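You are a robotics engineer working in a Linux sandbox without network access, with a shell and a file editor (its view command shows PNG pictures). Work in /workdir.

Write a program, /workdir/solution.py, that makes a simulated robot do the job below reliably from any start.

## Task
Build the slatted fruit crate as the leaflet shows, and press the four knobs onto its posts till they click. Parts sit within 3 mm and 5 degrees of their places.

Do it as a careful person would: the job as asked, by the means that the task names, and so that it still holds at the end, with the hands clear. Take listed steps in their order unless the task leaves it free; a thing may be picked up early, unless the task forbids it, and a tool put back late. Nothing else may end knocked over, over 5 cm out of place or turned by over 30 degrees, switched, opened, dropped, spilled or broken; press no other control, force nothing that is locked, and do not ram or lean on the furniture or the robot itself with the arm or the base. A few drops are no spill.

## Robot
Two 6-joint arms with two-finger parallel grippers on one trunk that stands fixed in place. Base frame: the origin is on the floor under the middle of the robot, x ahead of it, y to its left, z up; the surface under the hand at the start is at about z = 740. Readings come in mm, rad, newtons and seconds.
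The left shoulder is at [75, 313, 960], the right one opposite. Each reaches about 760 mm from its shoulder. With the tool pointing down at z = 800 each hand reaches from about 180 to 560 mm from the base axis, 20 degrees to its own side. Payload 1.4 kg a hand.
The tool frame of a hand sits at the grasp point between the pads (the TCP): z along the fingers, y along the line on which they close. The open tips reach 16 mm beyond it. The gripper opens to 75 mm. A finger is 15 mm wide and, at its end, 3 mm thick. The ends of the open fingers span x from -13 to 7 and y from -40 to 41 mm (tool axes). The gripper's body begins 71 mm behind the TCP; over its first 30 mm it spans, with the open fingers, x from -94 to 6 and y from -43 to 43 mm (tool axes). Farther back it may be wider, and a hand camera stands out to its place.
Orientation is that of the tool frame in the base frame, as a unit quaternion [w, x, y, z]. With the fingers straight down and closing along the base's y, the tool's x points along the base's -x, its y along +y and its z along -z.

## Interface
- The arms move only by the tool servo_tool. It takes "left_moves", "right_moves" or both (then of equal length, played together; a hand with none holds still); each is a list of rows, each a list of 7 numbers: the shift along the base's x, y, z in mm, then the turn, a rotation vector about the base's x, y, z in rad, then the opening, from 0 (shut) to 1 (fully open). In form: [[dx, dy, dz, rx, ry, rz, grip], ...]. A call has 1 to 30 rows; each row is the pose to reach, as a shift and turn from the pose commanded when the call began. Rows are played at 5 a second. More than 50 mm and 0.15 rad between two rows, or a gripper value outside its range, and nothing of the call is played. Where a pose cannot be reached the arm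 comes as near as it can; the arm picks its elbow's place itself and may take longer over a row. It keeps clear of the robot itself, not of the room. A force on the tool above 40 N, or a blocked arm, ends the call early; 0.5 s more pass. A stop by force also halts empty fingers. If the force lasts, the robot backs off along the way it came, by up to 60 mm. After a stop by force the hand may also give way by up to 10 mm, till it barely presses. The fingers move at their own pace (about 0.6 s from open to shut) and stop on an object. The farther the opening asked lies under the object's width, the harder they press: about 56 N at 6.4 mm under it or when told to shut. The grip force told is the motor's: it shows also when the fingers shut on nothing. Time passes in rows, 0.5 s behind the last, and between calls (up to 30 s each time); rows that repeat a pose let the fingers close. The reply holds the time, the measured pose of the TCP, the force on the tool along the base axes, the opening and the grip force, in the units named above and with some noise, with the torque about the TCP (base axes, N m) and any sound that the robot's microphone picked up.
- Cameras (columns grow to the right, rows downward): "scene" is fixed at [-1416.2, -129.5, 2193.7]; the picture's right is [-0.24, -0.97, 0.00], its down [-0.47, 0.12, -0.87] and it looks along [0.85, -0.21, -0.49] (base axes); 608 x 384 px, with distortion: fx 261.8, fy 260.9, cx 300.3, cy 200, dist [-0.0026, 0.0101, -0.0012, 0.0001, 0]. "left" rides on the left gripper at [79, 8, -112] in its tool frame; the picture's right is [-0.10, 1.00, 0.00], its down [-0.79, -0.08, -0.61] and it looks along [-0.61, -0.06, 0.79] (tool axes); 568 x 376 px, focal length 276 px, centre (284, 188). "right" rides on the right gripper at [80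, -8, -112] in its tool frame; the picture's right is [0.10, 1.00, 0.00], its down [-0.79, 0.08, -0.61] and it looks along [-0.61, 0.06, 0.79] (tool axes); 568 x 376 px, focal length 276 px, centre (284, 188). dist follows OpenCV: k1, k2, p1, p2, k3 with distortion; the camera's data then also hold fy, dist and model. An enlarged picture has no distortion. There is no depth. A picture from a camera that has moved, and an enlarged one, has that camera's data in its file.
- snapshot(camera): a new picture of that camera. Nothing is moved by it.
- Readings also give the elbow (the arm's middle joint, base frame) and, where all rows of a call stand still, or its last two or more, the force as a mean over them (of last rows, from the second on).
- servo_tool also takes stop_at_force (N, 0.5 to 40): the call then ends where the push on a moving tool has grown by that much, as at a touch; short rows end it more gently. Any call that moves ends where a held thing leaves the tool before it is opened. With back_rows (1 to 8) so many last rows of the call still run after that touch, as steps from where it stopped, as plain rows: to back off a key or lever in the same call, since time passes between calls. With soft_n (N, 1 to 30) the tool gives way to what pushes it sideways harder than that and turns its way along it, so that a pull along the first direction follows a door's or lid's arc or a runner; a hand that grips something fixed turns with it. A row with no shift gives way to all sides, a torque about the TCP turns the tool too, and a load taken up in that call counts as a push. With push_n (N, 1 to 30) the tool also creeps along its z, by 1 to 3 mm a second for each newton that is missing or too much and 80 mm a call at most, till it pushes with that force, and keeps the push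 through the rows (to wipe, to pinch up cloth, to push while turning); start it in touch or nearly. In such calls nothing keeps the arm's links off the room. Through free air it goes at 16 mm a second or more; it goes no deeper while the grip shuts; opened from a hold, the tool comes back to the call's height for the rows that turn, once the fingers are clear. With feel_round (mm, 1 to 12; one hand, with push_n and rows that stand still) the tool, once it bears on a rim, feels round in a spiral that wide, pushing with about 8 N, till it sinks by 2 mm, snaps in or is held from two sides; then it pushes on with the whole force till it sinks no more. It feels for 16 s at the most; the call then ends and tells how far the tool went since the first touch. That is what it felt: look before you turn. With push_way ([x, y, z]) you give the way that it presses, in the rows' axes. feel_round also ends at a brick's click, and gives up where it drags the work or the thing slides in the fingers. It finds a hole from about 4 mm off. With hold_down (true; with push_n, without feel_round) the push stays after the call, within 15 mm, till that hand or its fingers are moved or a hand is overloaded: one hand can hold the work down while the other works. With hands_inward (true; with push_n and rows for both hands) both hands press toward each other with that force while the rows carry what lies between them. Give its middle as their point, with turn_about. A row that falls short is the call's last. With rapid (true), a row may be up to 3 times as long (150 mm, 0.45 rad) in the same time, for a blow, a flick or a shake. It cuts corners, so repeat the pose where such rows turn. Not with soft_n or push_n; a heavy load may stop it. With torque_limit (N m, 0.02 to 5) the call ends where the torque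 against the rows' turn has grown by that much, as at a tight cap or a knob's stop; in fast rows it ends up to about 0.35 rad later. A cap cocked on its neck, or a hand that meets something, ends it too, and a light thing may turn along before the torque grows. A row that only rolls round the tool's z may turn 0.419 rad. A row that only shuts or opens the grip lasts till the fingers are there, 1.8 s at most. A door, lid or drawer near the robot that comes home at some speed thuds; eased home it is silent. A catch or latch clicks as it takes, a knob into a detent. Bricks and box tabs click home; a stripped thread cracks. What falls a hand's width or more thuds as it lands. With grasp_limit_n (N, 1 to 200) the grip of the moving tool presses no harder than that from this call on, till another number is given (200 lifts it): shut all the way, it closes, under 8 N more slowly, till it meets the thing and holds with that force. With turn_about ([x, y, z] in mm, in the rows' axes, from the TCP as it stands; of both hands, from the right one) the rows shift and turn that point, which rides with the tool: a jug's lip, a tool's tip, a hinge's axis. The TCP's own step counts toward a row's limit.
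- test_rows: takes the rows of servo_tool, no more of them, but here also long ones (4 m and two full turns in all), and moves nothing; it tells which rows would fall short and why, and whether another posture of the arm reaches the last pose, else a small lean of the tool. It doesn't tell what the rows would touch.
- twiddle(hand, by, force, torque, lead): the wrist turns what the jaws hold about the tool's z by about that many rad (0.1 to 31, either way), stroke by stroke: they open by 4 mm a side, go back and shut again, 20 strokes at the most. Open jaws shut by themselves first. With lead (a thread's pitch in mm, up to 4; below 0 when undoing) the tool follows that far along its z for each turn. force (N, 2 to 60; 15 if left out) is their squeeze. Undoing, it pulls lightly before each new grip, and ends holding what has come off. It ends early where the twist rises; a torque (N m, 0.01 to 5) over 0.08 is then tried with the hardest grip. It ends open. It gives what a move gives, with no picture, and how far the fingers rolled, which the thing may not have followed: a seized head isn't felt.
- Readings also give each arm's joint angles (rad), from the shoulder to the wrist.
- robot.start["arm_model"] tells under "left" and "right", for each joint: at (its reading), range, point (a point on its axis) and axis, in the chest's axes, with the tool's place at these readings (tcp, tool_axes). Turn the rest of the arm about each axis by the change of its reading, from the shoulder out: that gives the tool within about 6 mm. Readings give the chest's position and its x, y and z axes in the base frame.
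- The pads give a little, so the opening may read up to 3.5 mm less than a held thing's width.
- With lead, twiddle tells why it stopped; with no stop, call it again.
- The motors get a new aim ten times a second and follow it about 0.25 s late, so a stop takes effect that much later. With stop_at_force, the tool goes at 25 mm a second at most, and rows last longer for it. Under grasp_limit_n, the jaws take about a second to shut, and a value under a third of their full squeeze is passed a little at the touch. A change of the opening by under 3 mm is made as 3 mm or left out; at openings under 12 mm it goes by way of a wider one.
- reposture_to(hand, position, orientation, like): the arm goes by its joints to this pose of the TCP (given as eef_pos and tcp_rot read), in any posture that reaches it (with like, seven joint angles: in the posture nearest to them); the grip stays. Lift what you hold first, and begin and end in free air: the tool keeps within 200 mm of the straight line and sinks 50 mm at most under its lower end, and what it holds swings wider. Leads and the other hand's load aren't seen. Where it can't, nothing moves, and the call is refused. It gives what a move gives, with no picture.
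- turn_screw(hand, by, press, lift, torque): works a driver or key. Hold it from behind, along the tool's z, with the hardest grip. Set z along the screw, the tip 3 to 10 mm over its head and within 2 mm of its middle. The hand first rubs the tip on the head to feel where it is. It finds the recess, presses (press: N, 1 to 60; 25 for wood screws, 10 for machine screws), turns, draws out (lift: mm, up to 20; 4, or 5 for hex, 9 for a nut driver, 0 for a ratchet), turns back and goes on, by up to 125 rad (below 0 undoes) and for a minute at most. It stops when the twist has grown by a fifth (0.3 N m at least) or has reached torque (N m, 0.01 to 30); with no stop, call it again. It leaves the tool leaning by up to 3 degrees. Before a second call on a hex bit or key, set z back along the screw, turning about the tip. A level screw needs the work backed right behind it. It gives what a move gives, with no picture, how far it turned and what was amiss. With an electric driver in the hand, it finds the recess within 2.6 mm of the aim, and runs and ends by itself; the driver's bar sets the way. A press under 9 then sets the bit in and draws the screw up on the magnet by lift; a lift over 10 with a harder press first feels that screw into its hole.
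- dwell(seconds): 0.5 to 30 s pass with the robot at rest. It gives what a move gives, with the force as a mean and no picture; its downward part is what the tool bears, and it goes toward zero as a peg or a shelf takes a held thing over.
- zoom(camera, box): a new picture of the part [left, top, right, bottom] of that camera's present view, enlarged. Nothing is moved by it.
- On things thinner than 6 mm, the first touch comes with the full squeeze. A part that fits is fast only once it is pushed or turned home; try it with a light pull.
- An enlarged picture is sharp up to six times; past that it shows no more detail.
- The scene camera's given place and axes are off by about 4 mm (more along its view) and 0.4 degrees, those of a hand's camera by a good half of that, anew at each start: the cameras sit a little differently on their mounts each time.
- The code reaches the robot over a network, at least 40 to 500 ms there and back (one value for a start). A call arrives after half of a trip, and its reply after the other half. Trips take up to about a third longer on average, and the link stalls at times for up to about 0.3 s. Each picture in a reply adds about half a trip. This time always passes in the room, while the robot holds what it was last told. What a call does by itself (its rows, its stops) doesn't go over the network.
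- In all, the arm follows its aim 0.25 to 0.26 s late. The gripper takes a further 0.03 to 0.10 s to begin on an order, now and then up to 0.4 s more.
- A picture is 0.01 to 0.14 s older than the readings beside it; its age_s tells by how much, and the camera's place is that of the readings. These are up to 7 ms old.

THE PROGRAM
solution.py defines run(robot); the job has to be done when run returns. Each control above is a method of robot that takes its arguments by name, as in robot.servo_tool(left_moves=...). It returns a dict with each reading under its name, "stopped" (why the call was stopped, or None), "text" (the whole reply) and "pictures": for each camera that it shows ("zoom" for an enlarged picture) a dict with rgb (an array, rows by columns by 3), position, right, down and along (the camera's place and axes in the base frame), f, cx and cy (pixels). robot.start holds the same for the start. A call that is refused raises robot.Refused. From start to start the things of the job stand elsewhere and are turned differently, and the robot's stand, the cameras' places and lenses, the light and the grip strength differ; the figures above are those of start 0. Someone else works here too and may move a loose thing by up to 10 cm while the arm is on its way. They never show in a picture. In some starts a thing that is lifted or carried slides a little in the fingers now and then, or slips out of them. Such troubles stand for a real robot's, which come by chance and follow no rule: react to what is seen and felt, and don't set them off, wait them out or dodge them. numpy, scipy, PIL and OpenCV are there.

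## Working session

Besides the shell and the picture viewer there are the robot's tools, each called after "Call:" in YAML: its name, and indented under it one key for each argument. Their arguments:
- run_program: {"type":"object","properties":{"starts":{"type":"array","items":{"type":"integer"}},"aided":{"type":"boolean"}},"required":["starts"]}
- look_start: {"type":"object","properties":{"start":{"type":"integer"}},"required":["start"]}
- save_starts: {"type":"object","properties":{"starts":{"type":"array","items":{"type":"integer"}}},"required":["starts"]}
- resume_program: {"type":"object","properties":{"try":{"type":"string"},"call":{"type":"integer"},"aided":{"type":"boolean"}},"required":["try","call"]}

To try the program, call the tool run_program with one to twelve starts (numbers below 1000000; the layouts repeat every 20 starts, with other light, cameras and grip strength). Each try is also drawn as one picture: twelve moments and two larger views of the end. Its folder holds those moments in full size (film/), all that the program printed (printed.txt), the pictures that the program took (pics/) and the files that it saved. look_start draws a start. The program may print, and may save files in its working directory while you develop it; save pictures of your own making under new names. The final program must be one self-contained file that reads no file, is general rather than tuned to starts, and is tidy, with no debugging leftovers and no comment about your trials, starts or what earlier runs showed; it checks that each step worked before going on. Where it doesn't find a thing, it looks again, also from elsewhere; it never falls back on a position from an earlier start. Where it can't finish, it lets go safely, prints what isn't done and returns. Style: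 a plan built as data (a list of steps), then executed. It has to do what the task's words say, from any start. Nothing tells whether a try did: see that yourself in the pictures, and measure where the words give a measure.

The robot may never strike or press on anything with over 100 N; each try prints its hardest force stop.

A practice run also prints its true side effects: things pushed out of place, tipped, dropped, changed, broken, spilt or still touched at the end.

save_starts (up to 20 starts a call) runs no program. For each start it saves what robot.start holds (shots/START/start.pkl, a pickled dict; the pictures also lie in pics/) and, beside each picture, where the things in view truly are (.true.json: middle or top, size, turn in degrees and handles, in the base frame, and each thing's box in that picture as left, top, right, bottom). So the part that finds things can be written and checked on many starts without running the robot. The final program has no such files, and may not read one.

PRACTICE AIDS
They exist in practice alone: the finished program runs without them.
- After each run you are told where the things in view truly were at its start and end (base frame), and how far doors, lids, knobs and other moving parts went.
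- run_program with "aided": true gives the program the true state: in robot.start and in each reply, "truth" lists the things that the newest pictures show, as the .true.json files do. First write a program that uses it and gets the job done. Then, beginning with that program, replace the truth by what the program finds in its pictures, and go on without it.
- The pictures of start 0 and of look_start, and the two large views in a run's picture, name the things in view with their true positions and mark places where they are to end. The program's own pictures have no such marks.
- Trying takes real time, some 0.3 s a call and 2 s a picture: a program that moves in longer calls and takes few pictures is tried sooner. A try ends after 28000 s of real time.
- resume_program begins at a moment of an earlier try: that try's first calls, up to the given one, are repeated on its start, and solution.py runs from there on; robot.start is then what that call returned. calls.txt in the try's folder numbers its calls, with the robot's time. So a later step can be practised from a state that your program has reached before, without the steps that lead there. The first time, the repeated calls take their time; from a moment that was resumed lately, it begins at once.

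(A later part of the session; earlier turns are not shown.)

```bash
cd /workdir; cat src/e_search.py
```

```text
# ---------------------------------------------------------------- finding parts and the table

ON_SIDE = frame(rotation=rot((np.pi / 2, 0, 0)))
Probes = namedtuple("Probes", "weight inside outside")


def upright_pairs(places, low, high):
    return np.array([[(x, y, low), (x, y, high)] for x, y, *_ in places]).reshape(-1, 2, 3)


def slat_probes(length, width, height):
    """Groups of point pairs on a level slat: both of an inside pair show it, and one of an outside pair does not."""
    half, sides, low, high = length / 2, np.array([-1, 1]), -height / 2, height / 2
    groups = [Probes(2, upright_pairs(grid(np.linspace(12 - half, half - 12, 12), sides * (width / 2 - 3.5)),
                                      low + 3, high),
                     upright_pairs(grid(np.linspace(12 - half, half - 12, 8), sides * (width / 2 + 4.5)), low, high))]
    return groups + [Probes(0.7, upright_pairs(grid([end * (half - 4)], sides * 5), low + 3, high),
                            upright_pairs(grid([end * (half + 5)], sides * 5), low, high)) for end in sides]


def knob_probes(on_side):
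    half = KNOB_HEIGHT / 2
    inside, low, high, outside = (7, -4, 4, 20) if on_side else (8, 3 - half, half - 2, 16.5)
    return [Probes(1, upright_pairs(circle(0, 0, 0, inside, 8), low, high),
                   upright_pairs(circle(0, 0, 0, outside, 12), -half, half))]


def crate_probes(stack_top):
    floor = np.vstack([grid([-75, -25, 25, 75], np.linspace(-85, 85, 5)), grid([-124, 124], [-POST_Y, POST_Y])])
    around = np.vstack([grid(np.linspace(-120, 120, 7), [-99, 99]), grid([-137, 137], np.linspace(-80, 80, 5))])
    notches = grid([-104, 104], [-45, 0, 45]) if stack_top <= RUNNER_HEIGHT + 6 else []
    posts = np.vstack([upright_pairs(POSTS, z, z + 10) for z in (45, 70, 95, 120)])
    return [Probes(2, upright_pairs(floor, 15, 20), upright_pairs(around, 0, stack_top)),
            Probes(1, posts, upright_pairs(notches, 0, 21))]


class KnobPatch:
    """The patch of a picture around a knob, which tells whether it stands, lies on its side or is upside down."""

    SIZE, SLACK, SPACING = 34, 5, 1.1

    def __init__(self, world, arm, picture, knob, pose):
        camera, self.centre, self.solid = arm.camera(), pose[:3, 3], knob.solids[0]
        self.eye, sight = camera[:3, 3], unit((pose - camera)[:3, 3])
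        across = unit(np.cross(sight, camera[:3, 1]))
        size = self.SIZE + 2 * self.SLACK
        steps = (np.arange(size) - (size - 1) / 2) * self.SPACING
        points = (pose[:3, 3] + grid(steps, steps) @ [across, np.cross(sight, across)]).reshape(size, size, 3)
        self.rays = unit(points[self.SLACK:-self.SLACK, self.SLACK:-self.SLACK] - self.eye).reshape(-1, 3)
        pixels = picture.project(apply(inv(camera), points))
        hidden = world.blind(arm, picture)[0] | world.explained(camera, picture, set(world.parts) - {knob})
        self.valid = (lookup(np.float32(hidden), pixels) < 0.1) & picture.contains(pixels, 1)
        red, blue, self.light = cv2.split(lookup(picture.shades, pixels))
        wood = np.clip(3 * (red - blue) / max(0.5, np.median((red - blue)[14:-14, 14:-14])) - 1.2, 0, 1)
        self.wood = cv2.morphologyEx(wood, cv2.MORPH_CLOSE, np.ones((11, 11)))
        self.detail = np.clip(self.light - self.blurred(self.light, self.wood * self.valid, 2.0), -0.2, 0.2)

    @staticmethod
    def blurred(image, mask, width):
        sums, counts = (cv2.GaussianBlur(np.float32(values), (0, 0), width) for values in (image * mask, mask))
        return sums / (counts + 1e-4)

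    def sums(self, image, template):
        """The sum of an image under a template, for each way of laying the template on the patch."""
        return cv2.matchTemplate(np.float32(image * self.valid), np.float32(template), cv2.TM_CCORR)

    def match(self, pose):
        """How well outline, hole and creases fit the knob in this pose, and how many samples its outline misses."""
        eye, rays, shape = apply(inv(pose), self.eye), self.rays @ pose[:3, :3], (self.SIZE, self.SIZE)
        distance, face = self.solid.hit(eye, rays)
        normals, shown = self.solid.normals[face].reshape(*shape, 3), np.isfinite(distance).reshape(shape)
        radius = norm(eye[:2] + rays[:, :2] * np.minimum(distance, 1e4)[:, None]).reshape(shape)
        bottom = shown & (normals[..., 2] < -0.9)
        hole, ring = bottom & (radius < POST_RADIUS + 0.3), bottom & (np.abs(radius - 8.5) < 2)
        areas = np.array([self.sums(1, mask) for mask in (hole, ring)])
        in_hole, on_ring = [self.sums(self.light, mask) for mask in (hole, ring)] / np.maximum(areas, 1)
        score = self.sums(2 * self.wood - 1, shown) + 2 * areas.min(0) * np.clip(6 * (on_ring - in_hole) - 1, -1, 1)
        lit, inner = self.blurred(normals @ pose[2, :3], shown & ~hole, 0.6), cv2.erode(np.uint8(shown & ~hole), None)
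        creases = inner * (lit - self.blurred(lit, inner, 2.0))
        score += 80 * self.sums(self.detail, creases) - 12 * self.sums(1, creases ** 2)
        around = cv2.dilate(np.uint8(shown), None, iterations=4) & ~shown
        return score.max(), (self.sums(1 - self.wood, shown) + self.sums(self.wood, around)).flat[score.argmax()]

    def odds(self):
        """How well each of the STANCES fits; None if the patch does not show a whole knob."""
        if self.valid[10:-10, 10:-10].mean() < 0.8:
            return None
        scores, missed = np.array([self.match(frame(self.centre) @ stance) for stance in STANCES]).T
        self.missed = missed[scores.argmax()]  # DEV
        return scores if missed[scores.argmax()] < 140 else None


class Finder:
    """Looks for a part in those areas of a picture that the model does not explain."""

    def __init__(self, world, arm, picture, part):
        self.world, self.arm, self.picture, self.camera, self.part = world, arm, picture, arm.camera(), part
        self.was_lost = part.last_pose is not None
        self.random, self.glimpses = np.random.default_rng(0), []
        visible = ~world.blind(arm, picture)[0]
        visible[[0, -1]] = visible[:, [0, -1]] = False
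        known = world.explained(self.camera, picture)
        free = np.where(known, 0.75, (1 - picture.maps.max(0)) * (picture.shades[..., 2] < 0.45))
        colour = picture.maps.max(0) if part.kind == "crate" else picture.maps[part.colour]
        self.ground = np.zeros(Table.SHAPE, np.float32)
        if self.was_lost and part.kind != "crate":
            self.ground = self.relief()
            alike = [p for p in world.parts if max(p.colour, BROWN) == max(part.colour, BROWN)]
            known &= world.explained(self.camera, picture, alike) | (cv2.dilate(colour, np.ones((11, 11))) < 0.6)
        self.inside = np.where(visible & ~known, colour, np.nan)
        self.outside = np.where(visible, free, np.nan)
        self.light = np.where(visible & ~known, picture.shades[..., 2], np.nan)

    def relief(self):
        """A map of the known parts' heights, on which a fallen part may have come to rest."""
        world, ground = self.world, np.zeros(Table.SHAPE, np.float32)
        tops = [(RUNNER_HEIGHT + 6 if p.kind == "crate" else world.pose(p)[2, 3] + p.size[2] / 2 - TABLE_Z, p)
                for p in world.parts if p.parent not in world.arms]
        for top, part in sorted(tops, key=lambda pair: pair[0]):
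            Table.paint(ground, [outline(part, world.pose(part), -2)], top)
        return ground

    def settled(self, places, size):
        """The poses in which a part of this size rests at these places (x, y, yaw)."""
        level = flat(*places[:, :2].T, TABLE_Z, places[:, 2])
        if not self.ground.any():
            return raised(level, size[2] / 2 * (self.part.kind != "crate"))
        arms = np.linspace(0.01, 0.5, 12) * (size[0] - size[1] + 1)
        pairs, rows, pitch = grid(arms, arms), np.arange(len(places)), np.zeros(len(places))
        for _ in range(2):
            reach = np.cos(pitch)[:, None, None] * arms[:, None] * level[:, None, :3, 0]
            back, front = (self.ground[Table.cells(level[:, None, :3, 3] + way * reach)] for way in (-1, 1))
            back, front = np.repeat(back, 12, axis=1), np.tile(front, 12)
            middle = (back * pairs[:, 1] + front * pairs[:, 0]) / pairs.sum(1)
            best = middle.argmax(1)
            pitch = np.arcsin(np.clip((front - back)[rows, best] / pairs[best].sum(1), -0.8, 0.8)) * (size[0] > size[1])
        level[:, 2, 3] += middle[rows, best] + size[2] / 2 / np.cos(pitch)
        return level @ ON_SIDE @ flat(0, 0, 0, pitch) @ inv(ON_SIDE)

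    def sample(self, image, poses, points):
        pixels = self.picture.project(apply(inv(self.camera) @ poses, points.reshape(-1, 3)))
        pixels = np.clip(pixels, 0, self.picture.size - 1).astype(int)
        return image[pixels[..., 1], pixels[..., 0]].reshape(len(poses), *points.shape[:-1])

    def rate(self, poses, groups):
        """Per pose and group of probes: how well those in view agree, and which share of them is in view."""
        agreement, in_view = [], []
        for group in groups:
            for values in (self.sample(self.inside, poses, group.inside).min(2),
                           self.sample(self.outside, poses, group.outside).max(2)):
                seen = np.isfinite(values)
                agreement.append(np.where(seen, values, 0).sum(1) / np.maximum(seen.sum(1), 1))
                in_view.append(seen.sum(1) / max(seen.shape[1], 1))
        return np.array(agreement).T, np.array(in_view).T

    def holes_show(self, poses):
        """How clearly a slat's upper face shows its holes (0 to 1); nan where they are out of view."""
        holes = self.part.holes + (0, 0, SLAT_HEIGHT / 2)
        beside = holes - np.sign(self.part.holes) * 16
        return np.clip((self.sample(self.light, poses, beside) - self.sample(self.light, poses, holes)) / 0.3, 0, 1)

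    def seeds(self):
        """Places (x, y) over the table that the unexplained pixels of the part's colour may show."""
        rays = self.picture.rays(np.argwhere(self.inside > 0.6)[:, ::-1] + 0.5) @ self.camera[:3, :3].T
        rays = rays[rays[:, 2] < -0.3]
        heights = TABLE_Z + 12 + self.ground.max() * np.maximum(0, self.random.uniform(-2, 1, (len(rays), 1)))
        seeds = (self.camera[:3, 3] + rays * (heights - self.camera[2, 3]) / rays[:, 2:])[:, :2]
        return seeds[(seeds[:, 0] < 820) & (np.abs(seeds[:, 1]) < 850)]

    def find(self, on_side=False):
        """Poses at which the picture shows such a part, the best first."""
        part, seeds = self.part, self.seeds()
        if len(seeds) < 25:
            return []
        size = part.size[[0, 2, 1]] if on_side else part.size
        if part.kind == "crate":
            tops = [p.pose[2, 3] + p.size[2] / 2 for p in self.world.stock if p.parent is part and p.kind != "knob"]
            groups = crate_probes(max(tops + [RUNNER_HEIGHT + 6]))
        else:
            groups = knob_probes(on_side) if part.kind == "knob" else slat_probes(*size)
        weights = np.repeat([group.weight for group in groups], 2)

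        def score(places):
            poses = self.settled(places, size)
            agreement, in_view = self.rate(poses, groups)
            total = ((agreement - 0.5) * in_view) @ weights
            if part.kind in SLAT_LENGTH and not on_side:
                total += 0.4 * np.nansum(self.holes_show(poses) - 0.5, axis=1)
            return total

        seeds = np.unique(seeds // 3, axis=0) * 3 + 1.5
        count = min(6000, 10 * len(seeds))
        places = np.c_[seeds[self.random.integers(len(seeds), size=count)], self.random.uniform(0, np.pi, count)]
        places = self.jittered(places, (0.22 * size[0], 0.15 * size[1], 0))
        places = places[np.argsort(-score(places))[:150]]
        for scale in np.geomspace(1, 0.12, 12):
            trials = self.jittered(np.repeat(places, 8, axis=0), scale * np.array([size[0] / 9, 7, 0.12]))
            trials[::8] = places
            places = trials[8 * np.arange(len(places)) + score(trials).reshape(-1, 8).argmax(1)]
        places = places[np.argsort(-score(places))]
        if self.was_lost:
            places[:, 2] = yaw_of(part.last_pose) + wrap(places[:, 2] - yaw_of(part.last_pose), np.pi)

        poses, found = self.settled(places, size), []
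        for pose in poses[self.convincing(poses, groups, on_side)]:
            if all((np.abs(apply(inv(other), pose[:3, 3])[:2]) > 0.8 * size[:2]).any() for other in found):
                found.append(pose)
        if self.was_lost and part.kind == "knob":
            return list(self.with_stances(found))
        return [pose @ ON_SIDE if on_side else pose for pose in found]

    def with_stances(self, poses):
        """Those of the poses that show a knob, turned the way it seems to stand or lie."""
        for pose in poses:
            odds = KnobPatch(self.world, self.arm, self.picture, self.part, pose).odds()
            if odds is not None:
                upright = odds[0] > odds.max() - 10
                yield flat(*pose[:3, 3], yaw_of(self.part.last_pose)) if upright else frame(pose[:3, 3]) @ STANCES[odds.argmax()]

    def convincing(self, poses, groups, on_side):
        """For each pose, whether enough of the part is in view to be sure of it. Other slats are noted as glimpses."""
        part = self.part
        agreement, in_view = self.rate(poses, groups)
        likely = ((agreement > 0.7) | (in_view < 0.3)).all(1) & (agreement[:, 0] > 0.8) & (in_view[:, 0] > 0.3)
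        on_others = poses[:, 2, 3] > TABLE_Z + 13
        sure = likely & (in_view[:, :2].min(1) > (0.8 if part.kind == "knob" else np.where(on_others, 0.35, 0.5)))
        if part.kind in SLAT_LENGTH:
            rivals = any(p.pose is None and p.colour == part.colour and p.kind != part.kind for p in self.world.stock)
            ends, holes = (in_view[:, 2:].reshape(-1, 2, 2) > 0.3).all(2).sum(1), self.holes_show(poses)
            sure &= np.minimum(ends, np.isfinite(holes).sum(1)) > rivals
            sure &= (agreement[:, :2] > (0.9, 0.8)).all(1) | (self.was_lost and not rivals)
            sure &= ~(holes > 0.5).any(1) if on_side else ~(holes < 0.5).any(1)
            self.glimpses += list(poses[likely, :3, 3][::-1])
        return sure

    def jittered(self, places, spread):
        """Places (x, y, yaw) moved at random along, across and about themselves."""
        along, across, turn = (self.random.normal(size=places.shape) * spread).T
        cos, sin = np.cos(places[:, 2]), np.sin(places[:, 2])
        return places + np.c_[along * cos - across * sin, along * sin + across * cos, turn]


def outline(part, pose, margin=0.0):
    x, y = part.size[:2] / 2 + margin
    return apply(flat(*pose[:3, 3], yaw_of(pose)), rectangle(-x, x, -y, y, 0))


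class Table:
    """A map of the table top, made from pictures with their cameras' poses and blind areas."""

    CELL, CORNER, SHAPE = 4.0, np.array([80.0, -900.0]), (200, 450)

    def __init__(self, world, views):
        places = (grid(*map(np.arange, self.SHAPE)) + 0.5) * self.CELL + self.CORNER
        points = np.c_[places, np.full(len(places), TABLE_Z)]
        votes = np.zeros(len(points))
        for picture, camera, blind in views:
            at = apply(inv(camera), points)
            pixels = picture.project(at)
            index = tuple(np.clip(pixels, 0, picture.size - 1).astype(int).T[::-1])
            shown = picture.contains(pixels) & (at[:, 2] > 50) & ~(blind | world.explained(camera, picture))[index]
            shade = cv2.blur(picture.shades, (3, 3))[index]
            grey = (norm(shade[:, :2]) < 0.13) & (shade[:, 2] > -0.85) & (shade[:, 2] < 0.4)
            votes += shown * (2 * grey - 1) / norm(at) ** 4
        top = (votes > 0).reshape(self.SHAPE).astype(np.uint8)
        self.paint(top, [outline(part, world.pose(part), 8) for part in world.on(None)], 1)
        top = cv2.morphologyEx(top, cv2.MORPH_CLOSE, np.ones((7, 7)))
        rows, columns = self.cells(np.array([world.pose(part)[:3, 3] for part in world.parts]))
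        along = self.extent(top[:, columns.min():columns.max() + 1].mean(1), rows)
        across = self.extent(top[along.start:rows.max() + 1].mean(0), columns)
        self.top = np.zeros_like(top)
        self.top[along, across] = cv2.morphologyEx(top, cv2.MORPH_OPEN, np.ones((7, 7)))[along, across]

    @staticmethod
    def extent(profile, inside):
        """The stretch around the given cells over which most of the ground is table."""
        edges = np.r_[-1, np.flatnonzero(profile < 0.45), len(profile)]
        return slice(edges[edges < inside.min()].max() + 1, edges[edges > inside.max()].min())

    @classmethod
    def cells(cls, points):
        index = np.clip((points[..., :2] - cls.CORNER) / cls.CELL, 0, np.array(cls.SHAPE) - 1).astype(int)
        return index[..., 0], index[..., 1]

    @classmethod
    def paint(cls, image, outlines, value):
        for corners in outlines:
            cells = ((corners[:, :2] - cls.CORNER) / cls.CELL - 0.5)[:, ::-1]
            cv2.fillConvexPoly(image, (cells * 16).astype(np.int32), value, shift=4)

    def room(self, points, taken=()):
        """The points' distances from the table's edge and from the outlines that are taken."""
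        free = self.top.copy()
        self.paint(free, taken, 0)
        free[[0, -1]] = free[:, [0, -1]] = 0
        return (cv2.distanceTransform(free, cv2.DIST_L2, 5) * self.CELL - self.CELL / 2)[self.cells(points)]
```

```bash
cd /workdir; cat src/f_rig.py
```

```text
# ---------------------------------------------------------------- moving and looking

FULL_OPENING = 75.0
SPANS = [(0, 420), (0, 330), (440, 440), (0, 520)]  # distances from the shoulder at which a hand may cross the table


class Failure(Exception):
    """A step did not work."""


class Slip(Failure):
    """The load has left the fingers."""


class Rig:
    """The robot and its model of the table. All poses are true ones, not readings."""

    def __init__(self, robot, stock):
        self.robot = robot
        self.arms = [Arm(hand, robot.start) for hand in HANDS]
        self.world = World(self.arms, stock)
        self.out = set(self.arms)  # the arms that are not parked
        self.support, self.clicked, self.glimpses = {}, False, []

    def servo(self, arm, steps):
        """Plays rows of shifts and turns, takes in the readings and notices a load that has left the fingers."""
        rows = [[*map(float, step), arm.grip] for step in steps]
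        try:
            reply = self.robot.servo_tool(**{arm.hand + "_moves": rows})
        except self.robot.Refused as refusal:
            raise Failure(f"a move was refused ({refusal})") from refusal
        before = arm.angles
        for each in self.arms:
            each.read(reply)
        self.world.arm_moved(arm, arm.angles - before)
        self.clicked |= any(sound in reply["text"] for sound in ("snap", "click"))
        if reply["stopped"] or "heard" in reply["text"]: note("stopped:", reply["stopped"], [l for l in reply["text"].splitlines() if "heard" in l])  # DEV
        for each in self.arms:
            if each.load and each.opening < 12:
                part, each.load = each.load, None
                self.world.forget(part)
                note("lost at", part.last_pose[:3, 3].round(0), level=0)  # DEV
                raise Slip(f"the {part} slipped out of the fingers")
        return reply

    def follow(self, arm, poses):
        """Takes the tool through poses, one row each."""
        readings = [arm.read_pose] + [arm.as_read(pose) for pose in poses]
        for first in range(0, len(poses), 24):
            steps = [difference(pose, readings[first]) for pose in readings[first + 1:first + 25]]
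            reply = self.servo(arm, steps)
            if reply["stopped"]:
                break
        return reply

    def straight(self, arm, goal, step):
        return self.follow(arm, line(arm.tool(), goal, step))

    def set_opening(self, arm, opening):
        arm.grip = opening / FULL_OPENING
        return self.servo(arm, np.zeros((3, 6)))

    @staticmethod
    def swing(arm, start, goal):
        """Poses from start to goal along which the joints turn evenly."""
        first, last = arm.solve(start)[0], arm.solve(goal)[0]
        for count in itertools.count(1):
            poses = [start] + [arm.placed(first + (last - first) * k / count) for k in range(1, count)] + [goal]
            steps = np.array([difference(b, a) for a, b in zip(poses, poses[1:])])
            if norm(steps[:, :3]).max() < 35 and norm(steps[:, 3:]).max() < 0.12:
                return poses[1:]

    @staticmethod
    def within_reach(arm, pose, height=0.0, span=(0, np.inf)):
        """A reachable pose like this one, at least so high and within that span of distances from the shoulder."""
        outward = (pose[:3, 3] - arm.shoulder) * (1, 1, 0)
        least = norm(outward) - np.clip(norm(outward), *span)
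        backs = np.r_[np.arange(least, least + 250, 10), np.arange(least, least - 150, -10)]
        poses = flat(*(-backs[:, None] * unit(outward)).T[:2], max(0, height - pose[2, 3]), 0) @ pose
        return poses[np.minimum(arm.solve(poses)[1], REACH_MARGIN).argmax()]

    def travel(self, arm, goal):
        """Goes to goal by the lowest way that keeps clear of everything, with the other arm parked."""
        for other in self.out - {arm}:
            self.park(other)
        self.out.add(arm)
        self.route(arm, goal)

    def park(self, arm):
        self.route(arm, frame((230, arm.side * 400, 980), tool_down(arm.side * 0.6, 0.1)))
        self.out.discard(arm)

    @staticmethod
    def upward(arm, pose, height):
        """Poses straight up from pose, as near to that height as the arm reaches."""
        way = line(pose, raised(pose, max(0, height - pose[2, 3])), 14)
        return way[:1] + list(itertools.takewhile(lambda step: arm.solve(step)[1] > 0.03, way[1:]))

    @staticmethod
    def way_out(arm, pose, clearances):
        """Poses that work their way up from a tight place, righting the tool as they go."""
        way = [pose]
        while len(way) < 2 or (len(way) < 30 and way[-1][2, 3] < 935):
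            righting = 0.07 * unit(np.cross(UP, way[-1][:3, 2]))
            trials = np.array([displaced(way[-1], np.r_[step, k * righting])
                               for step in grid(*[(-8, 0, 8)] * 3) for k in (0, 1)])
            merit = np.minimum(clearances(trials), 20) + 200 * np.minimum(arm.solve(trials)[1], REACH_MARGIN)
            way.append(trials[np.argmax(merit + 0.3 * trials[:, 2, 3] - 20 * trials[:, 2, 2])])
        return way[1:]

    def routes(self, arm, start, goal, clearances):
        """Ways from start to goal, each a list of legs, the quickest first."""
        if separation(goal, start) < 150 or not arm.load:
            yield [self.swing(arm, start, goal)]
        for steep, height, span in itertools.product((False, True), (820, 870, 935, 970), SPANS):
            out, back = (self.upward(arm, pose, height) if steep else [] for pose in (start, goal))
            yield self.across(arm, [start, *out], [goal, *back], height, span)
        out, back = ([pose] + self.way_out(arm, pose, clearances) for pose in (start, goal))
        for height, span in itertools.product((935, 970), SPANS[::-1]):
            yield self.across(arm, out, back, height, span)

    def across(self, arm, out, back, height, span):
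        """The legs that lead along one way, over at that height, and backward along another way."""
        up, over = (self.within_reach(arm, way[-1], height, span) for way in (out, back))
        return [out[1:] + line(out[-1], up, 25), self.swing(arm, up, over), line(over, back[-1], 25) + back[-2::-1]]

    def route(self, arm, goal):
        """Takes the first way that is no tighter than its ends, or else the widest."""
        def clearances(tools):
            opening, load = max(arm.opening, round(arm.grip * FULL_OPENING)), arm.load and (arm.load, arm.load.pose)
            gaps = [self.world.clearances(tools, opening, load), arm.body_gap(np.array(tools)) + 20]
            return np.min(gaps + [arm.load_gap(np.array(tools))] if load else gaps, axis=0)

        start, widest, way = arm.tool(), -np.inf, None
        needed = min(20.0, clearances([start, goal]).min()) - 1.5
        for legs in self.routes(arm, start, goal, clearances):
            poses = [start] + sum(legs, [])
            width = clearances([pose for a, b in zip(poses, poses[1:]) for pose in line(a, b, 14, 0.07)]).min()
            if width > widest:
                widest, way = width, legs
            if width >= needed:
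                break
        if widest < min(needed, 5.0):
            note("route", start[:3, 3], goal[:3, 3], clearances([start, goal]), widest, level=0)  # DEV
            raise Failure("there is no free way for the arm")
        for leg in way:
            start = arm.tool()
            if len(leg) > 1 or leg is way[-1] or separation(leg[0], start) > 5:
                if self.follow(arm, leg)["stopped"]:
                    raise Failure("the arm was stopped on its way")
                if separation(leg[-1], arm.tool(), 100) > 14: note("short of the goal", difference(leg[-1], arm.tool()))  # DEV
                if separation(leg[-1], arm.tool(), 100) > 40:
                    self.follow(arm, self.swing(arm, arm.tool(), start))
                    raise Failure("the arm could not follow its way")

    def snapshot(self, arm):
        picture = Picture(self.robot.snapshot(camera=arm.hand)["pictures"][arm.hand])
        arm.read_pose = picture.read_pose @ inv(arm.mount)
        return picture

    def look(self, arm):
        """Brings the model up to date with a new picture: parts that are gone are forgotten, missing ones sought."""
        world, picture = self.world, self.snapshot(arm)
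        if arm.load:
            world.loosen(arm.load, in_hand(1.0, 0.015))
        before = world.save()
        camera = arm.camera()  # DEV
        support = world.fit(arm, picture)
        if self.amiss(support):
            note("amiss", {p: np.round(support[p], 2) for p in self.amiss(support)})  # DEV
            world.restore(before)
            world.arm_moved(arm, np.ones(6))
            for part in self.amiss(support):
                world.loosen(part, {None: resting(6.0, 0.04), arm: in_hand(12.0, 0.2)}.get(part.parent, perched(part)))
            support = self.fit_or_forget(arm, picture)
        support.update(self.seek(arm, picture))
        self.check_knobs(arm, picture)
        self.support = support
        note("look", arm.hand[0], difference(arm.camera(), camera)[:3].round(1), " ".join("%s%.0f" % (p.kind[0], 100 * s.share) for p, s in support.items() if s.length > 60), level=2)  # DEV
        return picture

    @staticmethod
    def amiss(support):
        """The loose parts that the picture does not show where they should be; the crate counts with all it holds."""
        result = []
        for part in (p for p in support if p.seat is None):
            whole = [support[p] for p in support if p is part or (p.parent is part and p.seat)]
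            found, missed = sum(s.length * s.share for s in whole), sum(s.length * (1 - s.share) for s in whole)
            if missed > max(found, min(part.size[0], 130)):
                result.append(part)
        return result

    def fit_or_forget(self, arm, picture, new=()):
        before = self.world.save()
        support = self.world.fit(arm, picture, new)
        gone = [p for p in self.amiss(support) if p.parent not in self.arms]
        gone += [p for p in new if p not in gone
                 and support.get(p, UNSEEN).share < (0.75 if p.kind == "knob" and p.last_pose is None else 0.6)]
        if gone:
            note("gone", {p: np.round(support.get(p, 0), 2) for p in gone})  # DEV
            self.world.restore(before)
            for part in gone:
                self.world.forget(part)
            support = self.world.fit(arm, picture, new)
        return support

    def check_knobs(self, arm, picture):
        """Weighs how the knobs stand or lie which this picture shows from nearby and at a slant."""
        for knob in (part for part in self.world.on(None) if part.kind == "knob"):
            sight = (knob.pose - arm.camera())[:3, 3]
            pixel = picture.project(sight @ arm.camera()[:3, :3])
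            if norm(sight) < CLOSE_RANGE and 0.5 < -unit(sight)[2] < 0.95 and picture.contains(pixel, 20):
                odds = KnobPatch(self.world, arm, picture, knob, knob.pose).odds()
                if odds is not None:
                    knob.odds = np.maximum(knob.odds + odds - (knob.odds + odds).max(), -CERTAIN)
                    note("odds", knob.pose[:3, 3].round(0), knob.pose[:3, 2].round(1), round(odds[~unlike_stances(knob.pose)].max() - odds[unlike_stances(knob.pose)].max()), level=2)  # DEV
                    if unlike_stances(knob.pose)[knob.odds.argmax()]:
                        pose = frame(knob.pose[:3, 3]) @ STANCES[knob.odds.argmax()]
                        note("stance", pose[:3, 3].round(0), knob.pose[:3, 2].round(2), "->", pose[:3, 2].round(2))  # DEV
                        self.world.put_as_seen(knob, pose, arm, lying(knob, pose, 2.0))

    def seek(self, arm, picture):
        """Adds the missing parts that the picture shows."""
        world, support = self.world, {}
        for _, alike in itertools.groupby(world.stock, key=repr):
            missing = sorted((part for part in alike if part.pose is None), key=lambda part: part.last_pose is None)
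            if not missing:
                continue
            finder = Finder(world, arm, picture, missing[0])
            poses = finder.find()
            if not poses and finder.was_lost and missing[0].kind != "crate":
                poses = finder.find(on_side=True)
            self.glimpses += finder.glimpses
            hints = {part: part.last_pose for part in missing[:len(poses)]}
            for part, pose in zip(hints, poses):
                world.put_as_seen(part, pose, arm, lying(part, pose, 4.0))
                if part.kind == "knob" and finder.was_lost:
                    part.odds = -20.0 * unlike_stances(pose)
                note("found", part, pose[:3, 3].round(0), np.degrees(yaw_of(pose)).round(0), pose[:3, 2].round(2) if pose[2, 2] < 0.99 else "", level=2)  # DEV
            if poses:
                support.update(self.fit_or_forget(arm, picture, list(hints)))
            for part, hint in hints.items():
                part.last_pose = hint
        return support
```

```bash
cd /workdir; cat src/g_planner.py
```

```text
# ---------------------------------------------------------------- choosing grasps and places

WORK_OPENING, PUSH_OPENING = 38, 6
STEEPEST_LEAN, LOW_TILTS = 0.9, (-0.6, 0.75)  # how far the tool can lean and tilt just above the table
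SAFE_TIP = 0.6  # a knob that is let go of within this angle of upright comes to stand
PLAN_MARGIN = REACH_MARGIN + 0.04
Seat = namedtuple("Seat", "name kind colour pose")
Hold = namedtuple("Hold", "cost pose taking")
Grasp = namedtuple("Grasp", "arm part pose hold")


def lowest(solids, pose):
    return min(apply(pose, solid.corners)[:, 2].min() for solid in solids)


def hold_at(along, underside, tilt, lean=0.0, cost=0.0):
    """The tool's pose on a part, with the pads about `along` from its middle and the tips just above its underside.

    To reach farther the tool may lean sideways while taking the part, which then rolls into line with the pads.
    """
    pose = frame((along, 0, 0), tool_down(0, tilt))
    pose = taking = raised(pose, underside + 3.5 - lowest(gripper_solids(WORK_OPENING), pose))
    if lean:
        taking = frame(rotation=rot((lean, 0, 0))) @ pose
        taking = raised(taking, underside + 1 - lowest(gripper_solids(WORK_OPENING), taking))
    return Hold(cost + 0.8 * tilt ** 2 + 4 * abs(lean), pose, taking)


def slat_holds(kind, choices):
    near_hole = HOLE_INSET - SLAT_LENGTH[kind] / 2
    return [hold_at(near_hole + gap, -SLAT_HEIGHT / 2, *angles,
                    cost=abs(gap - 45) / 400 + 0.5 * (not 0 < gap < -2 * near_hole)) for gap, *angles in choices]


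def round_holds(underside, tilts=(0, 0.15, 0.3, 0.45, 0.6)):
    return [hold_at(np.cos(tilt) - 7 * np.sin(tilt), underside, tilt) for tilt in tilts]


# Holds that keep the near hole in view and let the gripper pass between the posts, and holds for mere carrying.
FITTING_HOLDS = {kind: slat_holds(kind, [(42, 0), (45, 0.15), (50, 0.3), (60, 0.45), (30, 0.1), (56, 0.15), (68, 0.6)])
                 for kind in SLAT_LENGTH}
FITTING_HOLDS["knob"] = round_holds(-KNOB_HEIGHT / 2)
CARRYING_HOLDS = {kind: slat_holds(kind, grid(np.linspace(-5, length - 25, 14), np.arange(-0.4, 0.9, 0.2),
                                              [0, -0.18, 0.18, -0.36, 0.36]))
                  for kind, length in SLAT_LENGTH.items()}
CARRYING_HOLDS["knob"] = round_holds(-KNOB_HEIGHT / 2, np.arange(-0.45, 0.9, 0.1))
SIDE_HOLDS = {kind: [Hold(hold.cost, *[inv(ON_SIDE) @ hold.pose] * 2)
                     for hold in CARRYING_HOLDS[kind] if hold.taking is hold.pose] for kind in SLAT_LENGTH}


def tipping(hold_pose):
    """The turn of a held part away from level that it takes to keep the gripper off the table."""
    x, y, z = hold_pose[:3, 2]
    if abs(y) > abs(x):
        lean = np.arctan2(y, -z)
        return frame(rotation=rot((np.clip(lean, -STEEPEST_LEAN, STEEPEST_LEAN) - lean, 0, 0)))
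    tilt = np.arctan2(x, -z)
    return pitched(tilt - np.clip(tilt, *LOW_TILTS))


def righting_holds():
    """Holds on a tumbled knob; the best are those from which the wrist can turn it farthest toward upright."""
    poses = [pitched(pitch) @ hold.pose for pitch in (np.pi / 2, -np.pi / 2, np.pi)
             for hold in round_holds(-KNOB_RADIUS, np.linspace(*LOW_TILTS, 10))]
    return [Hold(norm(rotvec(tipping(pose))), pose, pose) for pose in poses]


SIDE_HOLDS["knob"] = righting_holds()


def on_side(poses):
    return np.any(poses[..., 2, 1] > 0.7)


def lies_flat(part):
    return part.pose[2, 2] > 0.995 and part.pose[2, 3] < TABLE_Z + part.size[2] / 2 + 4


def width_held(part, hold_pose):
    return round(part.size[np.abs(hold_pose[:3, 1]).argmax()])


def release_pose(part, hold_pose):
    """How a part is let go of on its spot: as it will lie or, if it has to be, tipped so that it falls flat."""
    pose, fingers = tipping(hold_pose), gripper_solids(width_held(part, hold_pose) + 12)
    return raised(pose, -part.size[2] / 2 - min(lowest(part.solids, pose), lowest(fingers, pose @ hold_pose)))


def is_tipped(hold_pose):
    return tipping(hold_pose)[2, 2] < 0.995


def pushing_pose(part, heading, tilt):
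    """The tool's pose just behind a part's end, in a level frame on the table beneath the part's middle."""
    fingers, pose = gripper_solids(PUSH_OPENING), frame(rotation=tool_down(heading, tilt))
    pose = raised(pose, 4 - lowest(fingers, pose))
    points = apply(pose, np.vstack([solid.points for solid in fingers]))
    return frame((-part.size[0] / 2 - 8 - points[points[:, 2] < KNOB_HEIGHT, 0].max(), 0, 0)) @ pose


def alike_poses(arm, kind, poses, count=9):
    """The same placings turned so that they look no different: end for end, or, for a knob, toward the arm."""
    if kind != "knob" or np.any(np.abs(poses[..., 2, 2]) < 0.5):
        return np.array([poses, poses @ np.diag([-1, 1, -1, 1] if on_side(poses) else [-1, -1, 1, 1])])
    x, y, _ = np.moveaxis(poses[..., :3, 3] - arm.shoulder, -1, 0)
    outward, way_up = np.arctan2(y, x) - heading_of(poses), np.sign(poses[..., 2, 2])
    turns = 0.4 * np.array([0, 1, -1, 2, -2, 3, -3, 4, -4])[:count]
    return np.array([poses @ flat(0, 0, 0, way_up * (outward + turn)) for turn in turns])


def margin_over(arm, tools, heights):
    return np.min([arm.solve(raised(tools, height))[1] for height in heights], axis=0)


def entry_height(seat):
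    """How far above its seat a part's underside is level with the posts' tips."""
    return POST_TOP - seat.pose[2, 3] + (KNOB_HEIGHT if seat.kind == "knob" else SLAT_HEIGHT) / 2


def fits(part, seat):
    return (part.kind, part.colour) == (seat.kind, seat.colour)


def spine(part):
    return grid(np.linspace(-1, 1, 9) * (part.size[0] - part.size[1]) / 2, [0], [0])


def elbow_room(part):
    """How far from the crate a part's middle line must lie for the gripper to pass the walls built by its turn."""
    return 34 if part.colour == WOOD else 52


class Planner:
    """Decides which arm takes which part and how, and where parts and crate are to go."""

    def __init__(self, world, table):
        self.world, self.table, self.arms = world, table, world.arms
        self.crate = world.stock[0]
        self.failed = []  # arms and tool poses at which taking or setting down has not worked

    def loose(self, seat=None):
        """The parts on the table, or those of them that fit a seat."""
        return [p for p in self.world.on(None) if p is not self.crate and (seat is None or fits(p, seat))]

    def has_failed(self, arm, tool):
        misses = [difference(tool, pose) for other, pose in self.failed if other is arm]
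        return any(norm(miss[:3]) < 20 and norm(miss[3:]) < 0.2 for miss in misses)

    def is_clear(self, tool, opening=WORK_OPENING, ignore=(), planned=()):
        """Whether the open gripper can come straight down to this pose."""
        stages = [[raised(tool, height) for height in heights] for heights in ((0,), (10, 20, 35, 55, 80, 105, 130))]
        return all(self.world.clearances(way, opening, None, ignore, planned).min() > 2.5 for way in stages)

    @staticmethod
    def reachable_grasps(part, pose, arm, holds, margin=REACH_MARGIN):
        poses = alike_poses(arm, part.kind, pose)
        margins = margin_over(arm, poses[:, None] @ np.array([hold.taking for hold in holds]), (0, 35))
        costs = 0.01 * np.arange(len(poses))[:, None] + [hold.cost for hold in holds]
        costs += np.maximum(0, 0.2 - margins) + 40 * np.maximum(0, REACH_MARGIN - margins)
        return [(costs[i, k], Grasp(arm, part, poses[i], holds[k])) for i, k in np.argwhere(margins > margin)]

    def clear_grasps(self, options, ignore=(), planned=()):
        for _, grasp in sorted(options, key=lambda option: option[0]):
            tool, opening = grasp.pose @ grasp.hold.taking, width_held(grasp.part, grasp.hold.pose) + 14
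            if not self.has_failed(grasp.arm, tool) and self.is_clear(tool, opening, ignore, planned):
                yield grasp

    def carrying_options(self, part, pose=None):
        pose = self.world.pose(part) if pose is None else pose
        holds = (SIDE_HOLDS if pose[2, 2] < 0.5 else CARRYING_HOLDS)[part.kind]
        options = [option for arm in self.arms for option in self.reachable_grasps(part, pose, arm, holds, 0.04)]
        return sorted(options, key=lambda option: option[0])

    def fitting_options(self, part, pose, uses):
        if pose[2, 2] < 0.9:
            return []
        return [option for arm, hold in uses for option in self.reachable_grasps(part, pose, arm, [hold])]

    def can_take(self, arm, part):
        return bool(self.reachable_grasps(part, part.pose, arm, FITTING_HOLDS[part.kind]))

    def way_in(self, arm, seat, hold_pose, crate_pose=None, margin=REACH_MARGIN):
        """The seat, turned so that the arm can bring a part down onto it with this hold, or None."""
        crate_pose = self.crate.pose if crate_pose is None else crate_pose
        poses = alike_poses(arm, seat.kind, crate_pose @ seat.pose)
        margins = margin_over(arm, poses @ hold_pose, (0, entry_height(seat) + 12))
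        best = np.argmax(np.minimum(margins, 0.2) - 0.001 * np.arange(len(poses)))
        return inv(crate_pose) @ poses[best] if margins[best] > margin else None

    def all_uses(self, thing):
        return list(itertools.product(self.arms, FITTING_HOLDS[thing.kind]))

    def uses(self, seat, crate_pose=None):
        """The arms and holds that can fill a seat."""
        return [(arm, hold) for arm, hold in self.all_uses(seat) if self.way_in(arm, seat, hold.pose, crate_pose) is not None]

    def fitting_grasp(self, seat):
        """The best grasp that takes a loose part straight to its seat, or None. Parts near the crate go first."""
        options, uses = [], self.uses(seat)
        for part in self.loose(seat):
            extra = norm(part.pose[:3, 3] - self.crate.pose[:3, 3]) / 1000
            extra += 0.3 * all(self.can_take(arm, part) for arm in self.arms) * (len({arm for arm, _ in uses}) > 1)
            options += [(cost + extra, grasp) for cost, grasp in self.fitting_options(part, part.pose, uses)]
        return next(self.clear_grasps(options), None)

    def spots(self, part, uses, zone=()):
        """Free poses on the table for a part, and how hard it is to take it from each for one of the uses."""
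        turns = [0] if part.kind == "knob" else np.arange(12) * np.pi / 12
        x, y, yaw = grid(np.arange(200, 680, 10), np.arange(-760, 760, 10), turns).T
        poses = flat(x, y, TABLE_Z + part.size[2] / 2, yaw)
        taken = [outline(p, p.pose, 19) for p in self.loose() if p is not part] + list(zone)
        crate_pose = self.crate.last_pose if self.crate.pose is None else self.crate.pose
        taken.append(outline(self.crate, crate_pose, 12 if len(zone) else elbow_room(part) - 8))
        room = self.table.room(apply(poses, spine(part)), taken).min(1)
        poses, room = poses[room > 14], room[room > 14]
        effort = np.full(len(poses), np.inf)
        for arm, hold in uses:
            margins = margin_over(arm, alike_poses(arm, part.kind, poses, 1) @ hold.pose, (0, 35)).max(0)
            effort = np.minimum(effort, np.where(margins > PLAN_MARGIN, hold.cost, np.inf))
        from_edge = self.table.room(apply(poses, spine(part))).min(1)
        return poses, effort + (np.maximum(0, 30 - room) + np.maximum(0, 60 - from_edge)) / 60

    def next_options(self, part, spot, hold_pose, uses):
        """The grasps that get on with a part set down from this hold: for one of the uses, or to stand a knob up."""
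        tip = rotvec(tipping(hold_pose))[1]
        if part.kind != "knob" or abs(tip) < SAFE_TIP:
            return self.fitting_options(part, spot, uses)
        options = self.carrying_options(part, spot @ pitched(np.sign(tip) * np.pi / 2))
        return [option for option in options if option[0] < SAFE_TIP]

    def free_spot(self, arm, part, hold_pose, start, poses, costs, uses, planned=()):
        """The cheapest of the poses where the arm can set the part down and it can be taken again, or None."""
        turned = alike_poses(arm, part.kind, poses, 9 if is_tipped(hold_pose) else 3)
        opening, release = width_held(part, hold_pose) + 14, release_pose(part, hold_pose) @ hold_pose
        costs = costs + norm(turned[..., :3, 3] - start[:3, 3]) / 600
        costs += np.abs(wrap(yaw_of(turned) - yaw_of(start))) / 6
        costs[margin_over(arm, turned @ release, (0, 35)) < PLAN_MARGIN] = np.inf
        order, tried = np.argsort(costs, axis=None)[:np.isfinite(costs).sum()], []
        for spot in turned.reshape(-1, 4, 4)[order[:3000]]:
            if len(tried) < 40 and all(np.abs(spot - other)[:2] @ (60, 0, 0, 1) @ (1, 1) > 25 for other in tried):
                tried.append(spot)
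                tool = raised(spot @ release, 2)
                if (not self.has_failed(arm, tool) and self.is_clear(tool, opening, [part])
                        and any(self.clear_grasps(self.next_options(part, spot, hold_pose, uses), [part], planned))):
                    return spot
        return None

    def shift(self, part, uses, zone=(), planned=()):
        """A grasp and a spot outside the zone that bring a part to hand for one of the uses, or None."""
        grasps = list(itertools.islice(self.clear_grasps(self.carrying_options(part)), 8))
        for wanted in [uses] + [self.all_uses(part)] * bool(len(zone)):
            poses, effort = self.spots(part, wanted, zone)
            for grasp in grasps:
                spot = self.free_spot(grasp.arm, part, grasp.hold.pose, grasp.pose, poses, effort, wanted, planned)
                if spot is not None:
                    return grasp, spot
        return None

    def unblocking(self, part):
        """A grasp and a spot that take away a neighbour which keeps the fingers from a part, or None."""
        def gap(other):
            return part.solids[0].clearance(apply(inv(part.pose) @ other.pose, other.cloud)).min()

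        near = sorted((p for p in self.loose() if p is not part and gap(p) < 70), key=gap)
        options = self.carrying_options(part)
        if not any(self.clear_grasps(options, near)):
            return None
        for other in [p for p in near if any(self.clear_grasps(options, [p]))] + near:
            zone = [outline(part, part.pose, 70), outline(self.crate, self.crate.pose, elbow_room(other) - 8)]
            if shift := self.shift(other, self.all_uses(other), zone):
                return shift
        return None

    def nudge(self, part):
        """The arm, part, first tool pose and shift of a push to where the fingers can get at it, or None."""
        others = [outline(p, p.pose) for p in self.world.on(None) if p is not part]
        stands = part.kind == "knob" and abs(part.pose[2, 2]) > 0.5
        lengthwise = heading_of(part.pose) if part.kind == "knob" else yaw_of(part.pose)
        for distance, turn in itertools.product((30, 60, 100), np.arange(0, 2 * np.pi, np.pi / 6 if stands else np.pi)):
            level = flat(*part.pose[:2, 3], TABLE_Z, lengthwise + turn)
            shift = frame(distance * level[:3, 0])
            ahead = apply(level, grid(part.size[0] / 2 + np.arange(0, distance + 1, 5), [0], [0]))
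            if self.table.room(ahead, others).min() < 6 or not any(
                    self.clear_grasps(self.carrying_options(part, shift @ part.pose), [part])):
                continue
            for tilt, heading, arm in itertools.product((0.3, 0, 0.55, -0.3), (0, np.pi), self.arms):
                tool = level @ pushing_pose(part, heading, tilt)
                way = np.array([tool] + line(tool, shift @ tool, 20))
                if (margin_over(arm, way, (0, 35)).min() > REACH_MARGIN and not self.has_failed(arm, tool)
                        and all(self.is_clear(pose, PUSH_OPENING, [part]) for pose in way)):
                    return arm, part, tool, shift
        return None

    # -- the crate's working place

    def building_effort(self, poses, seats, margins):
        """For each pose of the crate, how awkward it is to fill the seats there (inf if some are out of reach)."""
        total, efforts = np.zeros(len(poses)), {}
        for seat in seats:
            if (*seat.pose[:2, 3],) not in efforts:
                entry = poses @ raised(seat.pose, entry_height(seat) + 12)
                efforts[(*seat.pose[:2, 3],)] = np.array([np.min([
                    np.where(arm.solve(alike_poses(arm, seat.kind, entry, 1) @ hold.pose)[1].max(0) > margins,
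                             hold.cost, np.inf) for hold in FITTING_HOLDS[seat.kind][:5]], axis=0) for arm in self.arms])
        for _, alike in itertools.groupby(sorted(seats, key=lambda s: s[1:3]), key=lambda s: s[1:3]):
            alike = list(alike)
            effort = np.array([efforts[(*seat.pose[:2, 3],)] for seat in alike])
            total += effort.min(1).sum(0)
            for index, arm in enumerate(self.arms):
                out_of_reach = sum(not self.can_take(arm, part) for part in self.loose(alike[0]))
                total += 3 * np.maximum(0, np.isinf(effort[:, 1 - index]).sum(0) - len(alike) + out_of_reach)
        return total

    def crate_place(self, seats):
        """Where the crate is to stand, the zone it needs, and the first move that clears its way (or None)."""
        now = np.array([*self.crate.pose[:2, 3], yaw_of(self.crate.pose)])
        places = grid(np.arange(280, 660, 12), np.arange(-320, 321, 20), now[2] + np.radians(np.arange(-90, 91, 10)))
        feet = apply(flat(*places[:, :2].T, TABLE_Z, places[:, 2]), [(x, y, 0) for x, y in POSTS])
        places = np.vstack([now, places[self.table.room(feet).min(1) > 18]])
        moves = np.arange(len(places)) > 0
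        costs = self.building_effort(flat(*places[:, :2].T, TABLE_Z, places[:, 2]), seats,
                                     np.where(moves, PLAN_MARGIN, REACH_MARGIN + 0.01))
        costs += 1.2 * moves + norm((places - now) * (1, 1, 120)) / 500
        places, moves, costs = (values[np.isfinite(costs)] for values in (places, moves, costs))
        ways = now + np.linspace(0, 1, 13)[:, None, None] * (places - now)
        ways = flat(ways[..., 0], ways[..., 1], TABLE_Z, ways[..., 2])
        parts, into = self.loose(), np.linalg.inv(ways)
        in_way = np.zeros((len(parts), len(places)), bool)
        for row, part in zip(in_way, parts):
            local = apply(into, apply(part.pose, spine(part)))[..., :2]
            gaps = norm(np.maximum(np.abs(local) - self.crate.size[:2] / 2, 0)).min(2)
            row[:] = (gaps[-1] < elbow_room(part) - 6 * ~moves) | (moves & (gaps[1:].min(0) < 21))
        for farsighted, index in itertools.product((True, False), np.argsort(costs + in_way.sum(0))[:240:4]):
            way = ways[:, index]
            blockers = [part for part, near in zip(parts, in_way[:, index])
                        if near or (farsighted and self.screened(part, way[-1], seats))]
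            shifts = self.clearing(way, blockers, seats)
            if shifts is not None and (not moves[index] or self.drag(way[-1])):
                note("crate place", places[index].round(2), "cost %.2f" % costs[index], blockers)  # DEV
                return way[-1] if moves[index] else None, shifts
        raise Failure("there is no room to work on the crate")

    def walls(self, part, crate_pose, seats, turn=-1, slack=12):
        """The crate's parts as they will stand at that turn for a part like this, set to and fro to be safe."""
        due = [i for i, seat in enumerate(seats) if fits(part, seat)]
        built = [p.seat for p in self.world.stock if p.seat] + seats[:due[min(turn, len(due) - 1)]]
        pieces = [(self.crate, np.eye(4))] + [(next(p for p in self.world.stock if fits(p, s)), s.pose) for s in built]
        return [(piece, frame((x, 0, 0)) @ crate_pose @ pose) for piece, pose in pieces for x in (-slack, 18 + slack)]

    def screened(self, part, crate_pose, seats):
        """Whether the crate, standing there, will keep the hands from a part when its turn comes."""
        def distance(thing):
            return norm((thing.pose - crate_pose)[:2, 3])

        if distance(part) > 350:
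            return False
        turn = sum(distance(other) < distance(part) + 30 for other in self.loose(part))
        easy = self.carrying_options(part)[:20] + self.fitting_options(part, part.pose, self.all_uses(part))
        return not any(self.clear_grasps(easy, self.world.stock, self.walls(part, crate_pose, seats, turn, 6)))

    def clearing(self, way, blockers, seats):
        """The grasps and spots that take the blockers out of the crate's way, or None if there is no room."""
        saved, shifts = self.world.save(), []
        for part in sorted(blockers, key=lambda p: -p.size[0]):
            zone = [outline(self.crate, pose, 16) for pose in way]
            zone.append(outline(self.crate, way[-1], elbow_room(part) - 6))
            seat = next(s for s in seats if fits(part, s))
            shifts.append(self.shift(part, self.uses(seat, way[-1]), zone, self.walls(part, way[-1], seats)))
            if shifts[-1] is None:
                break
            part.pose = shifts[-1][1]
        self.world.restore(saved)
        return None if None in shifts else shifts

    def drag(self, goal):
        """The arm, its hold on a post and the crate's poses for the longest pull toward goal, or None."""
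        way = np.array([self.crate.pose] + line(self.crate.pose, goal, 7, 0.04))
        tops = [p.pose[2, 3] + SLAT_HEIGHT / 2 for p in self.world.on(self.crate) if p.kind != "knob"]
        bare = [post for post in POSTS if not any(
            p.kind == "knob" and norm(p.pose[:2, 3] - post) < 20 for p in self.world.on(self.crate))]
        options = []
        for arm, post, hold in itertools.product(self.arms, bare, round_holds(max(tops + [90]))):
            holds = flat(*post, 0, np.arange(24) * np.pi / 12) @ hold.pose
            margins = margin_over(arm, way[:, None] @ holds, (0, 60))
            counts = np.cumprod(margins > REACH_MARGIN, axis=0).sum(0)
            options += [(-count + hold.cost - min(0.3, margins[:count, k].min()), arm, holds[k], way[:count])
                        for k, count in enumerate(counts) if count > min(4, len(way) - 1)]
        return next((option[1:] for option in sorted(options, key=lambda option: option[0])
                     if not self.has_failed(option[1], way[0] @ option[2]) and self.is_clear(way[0] @ option[2])), None)
```

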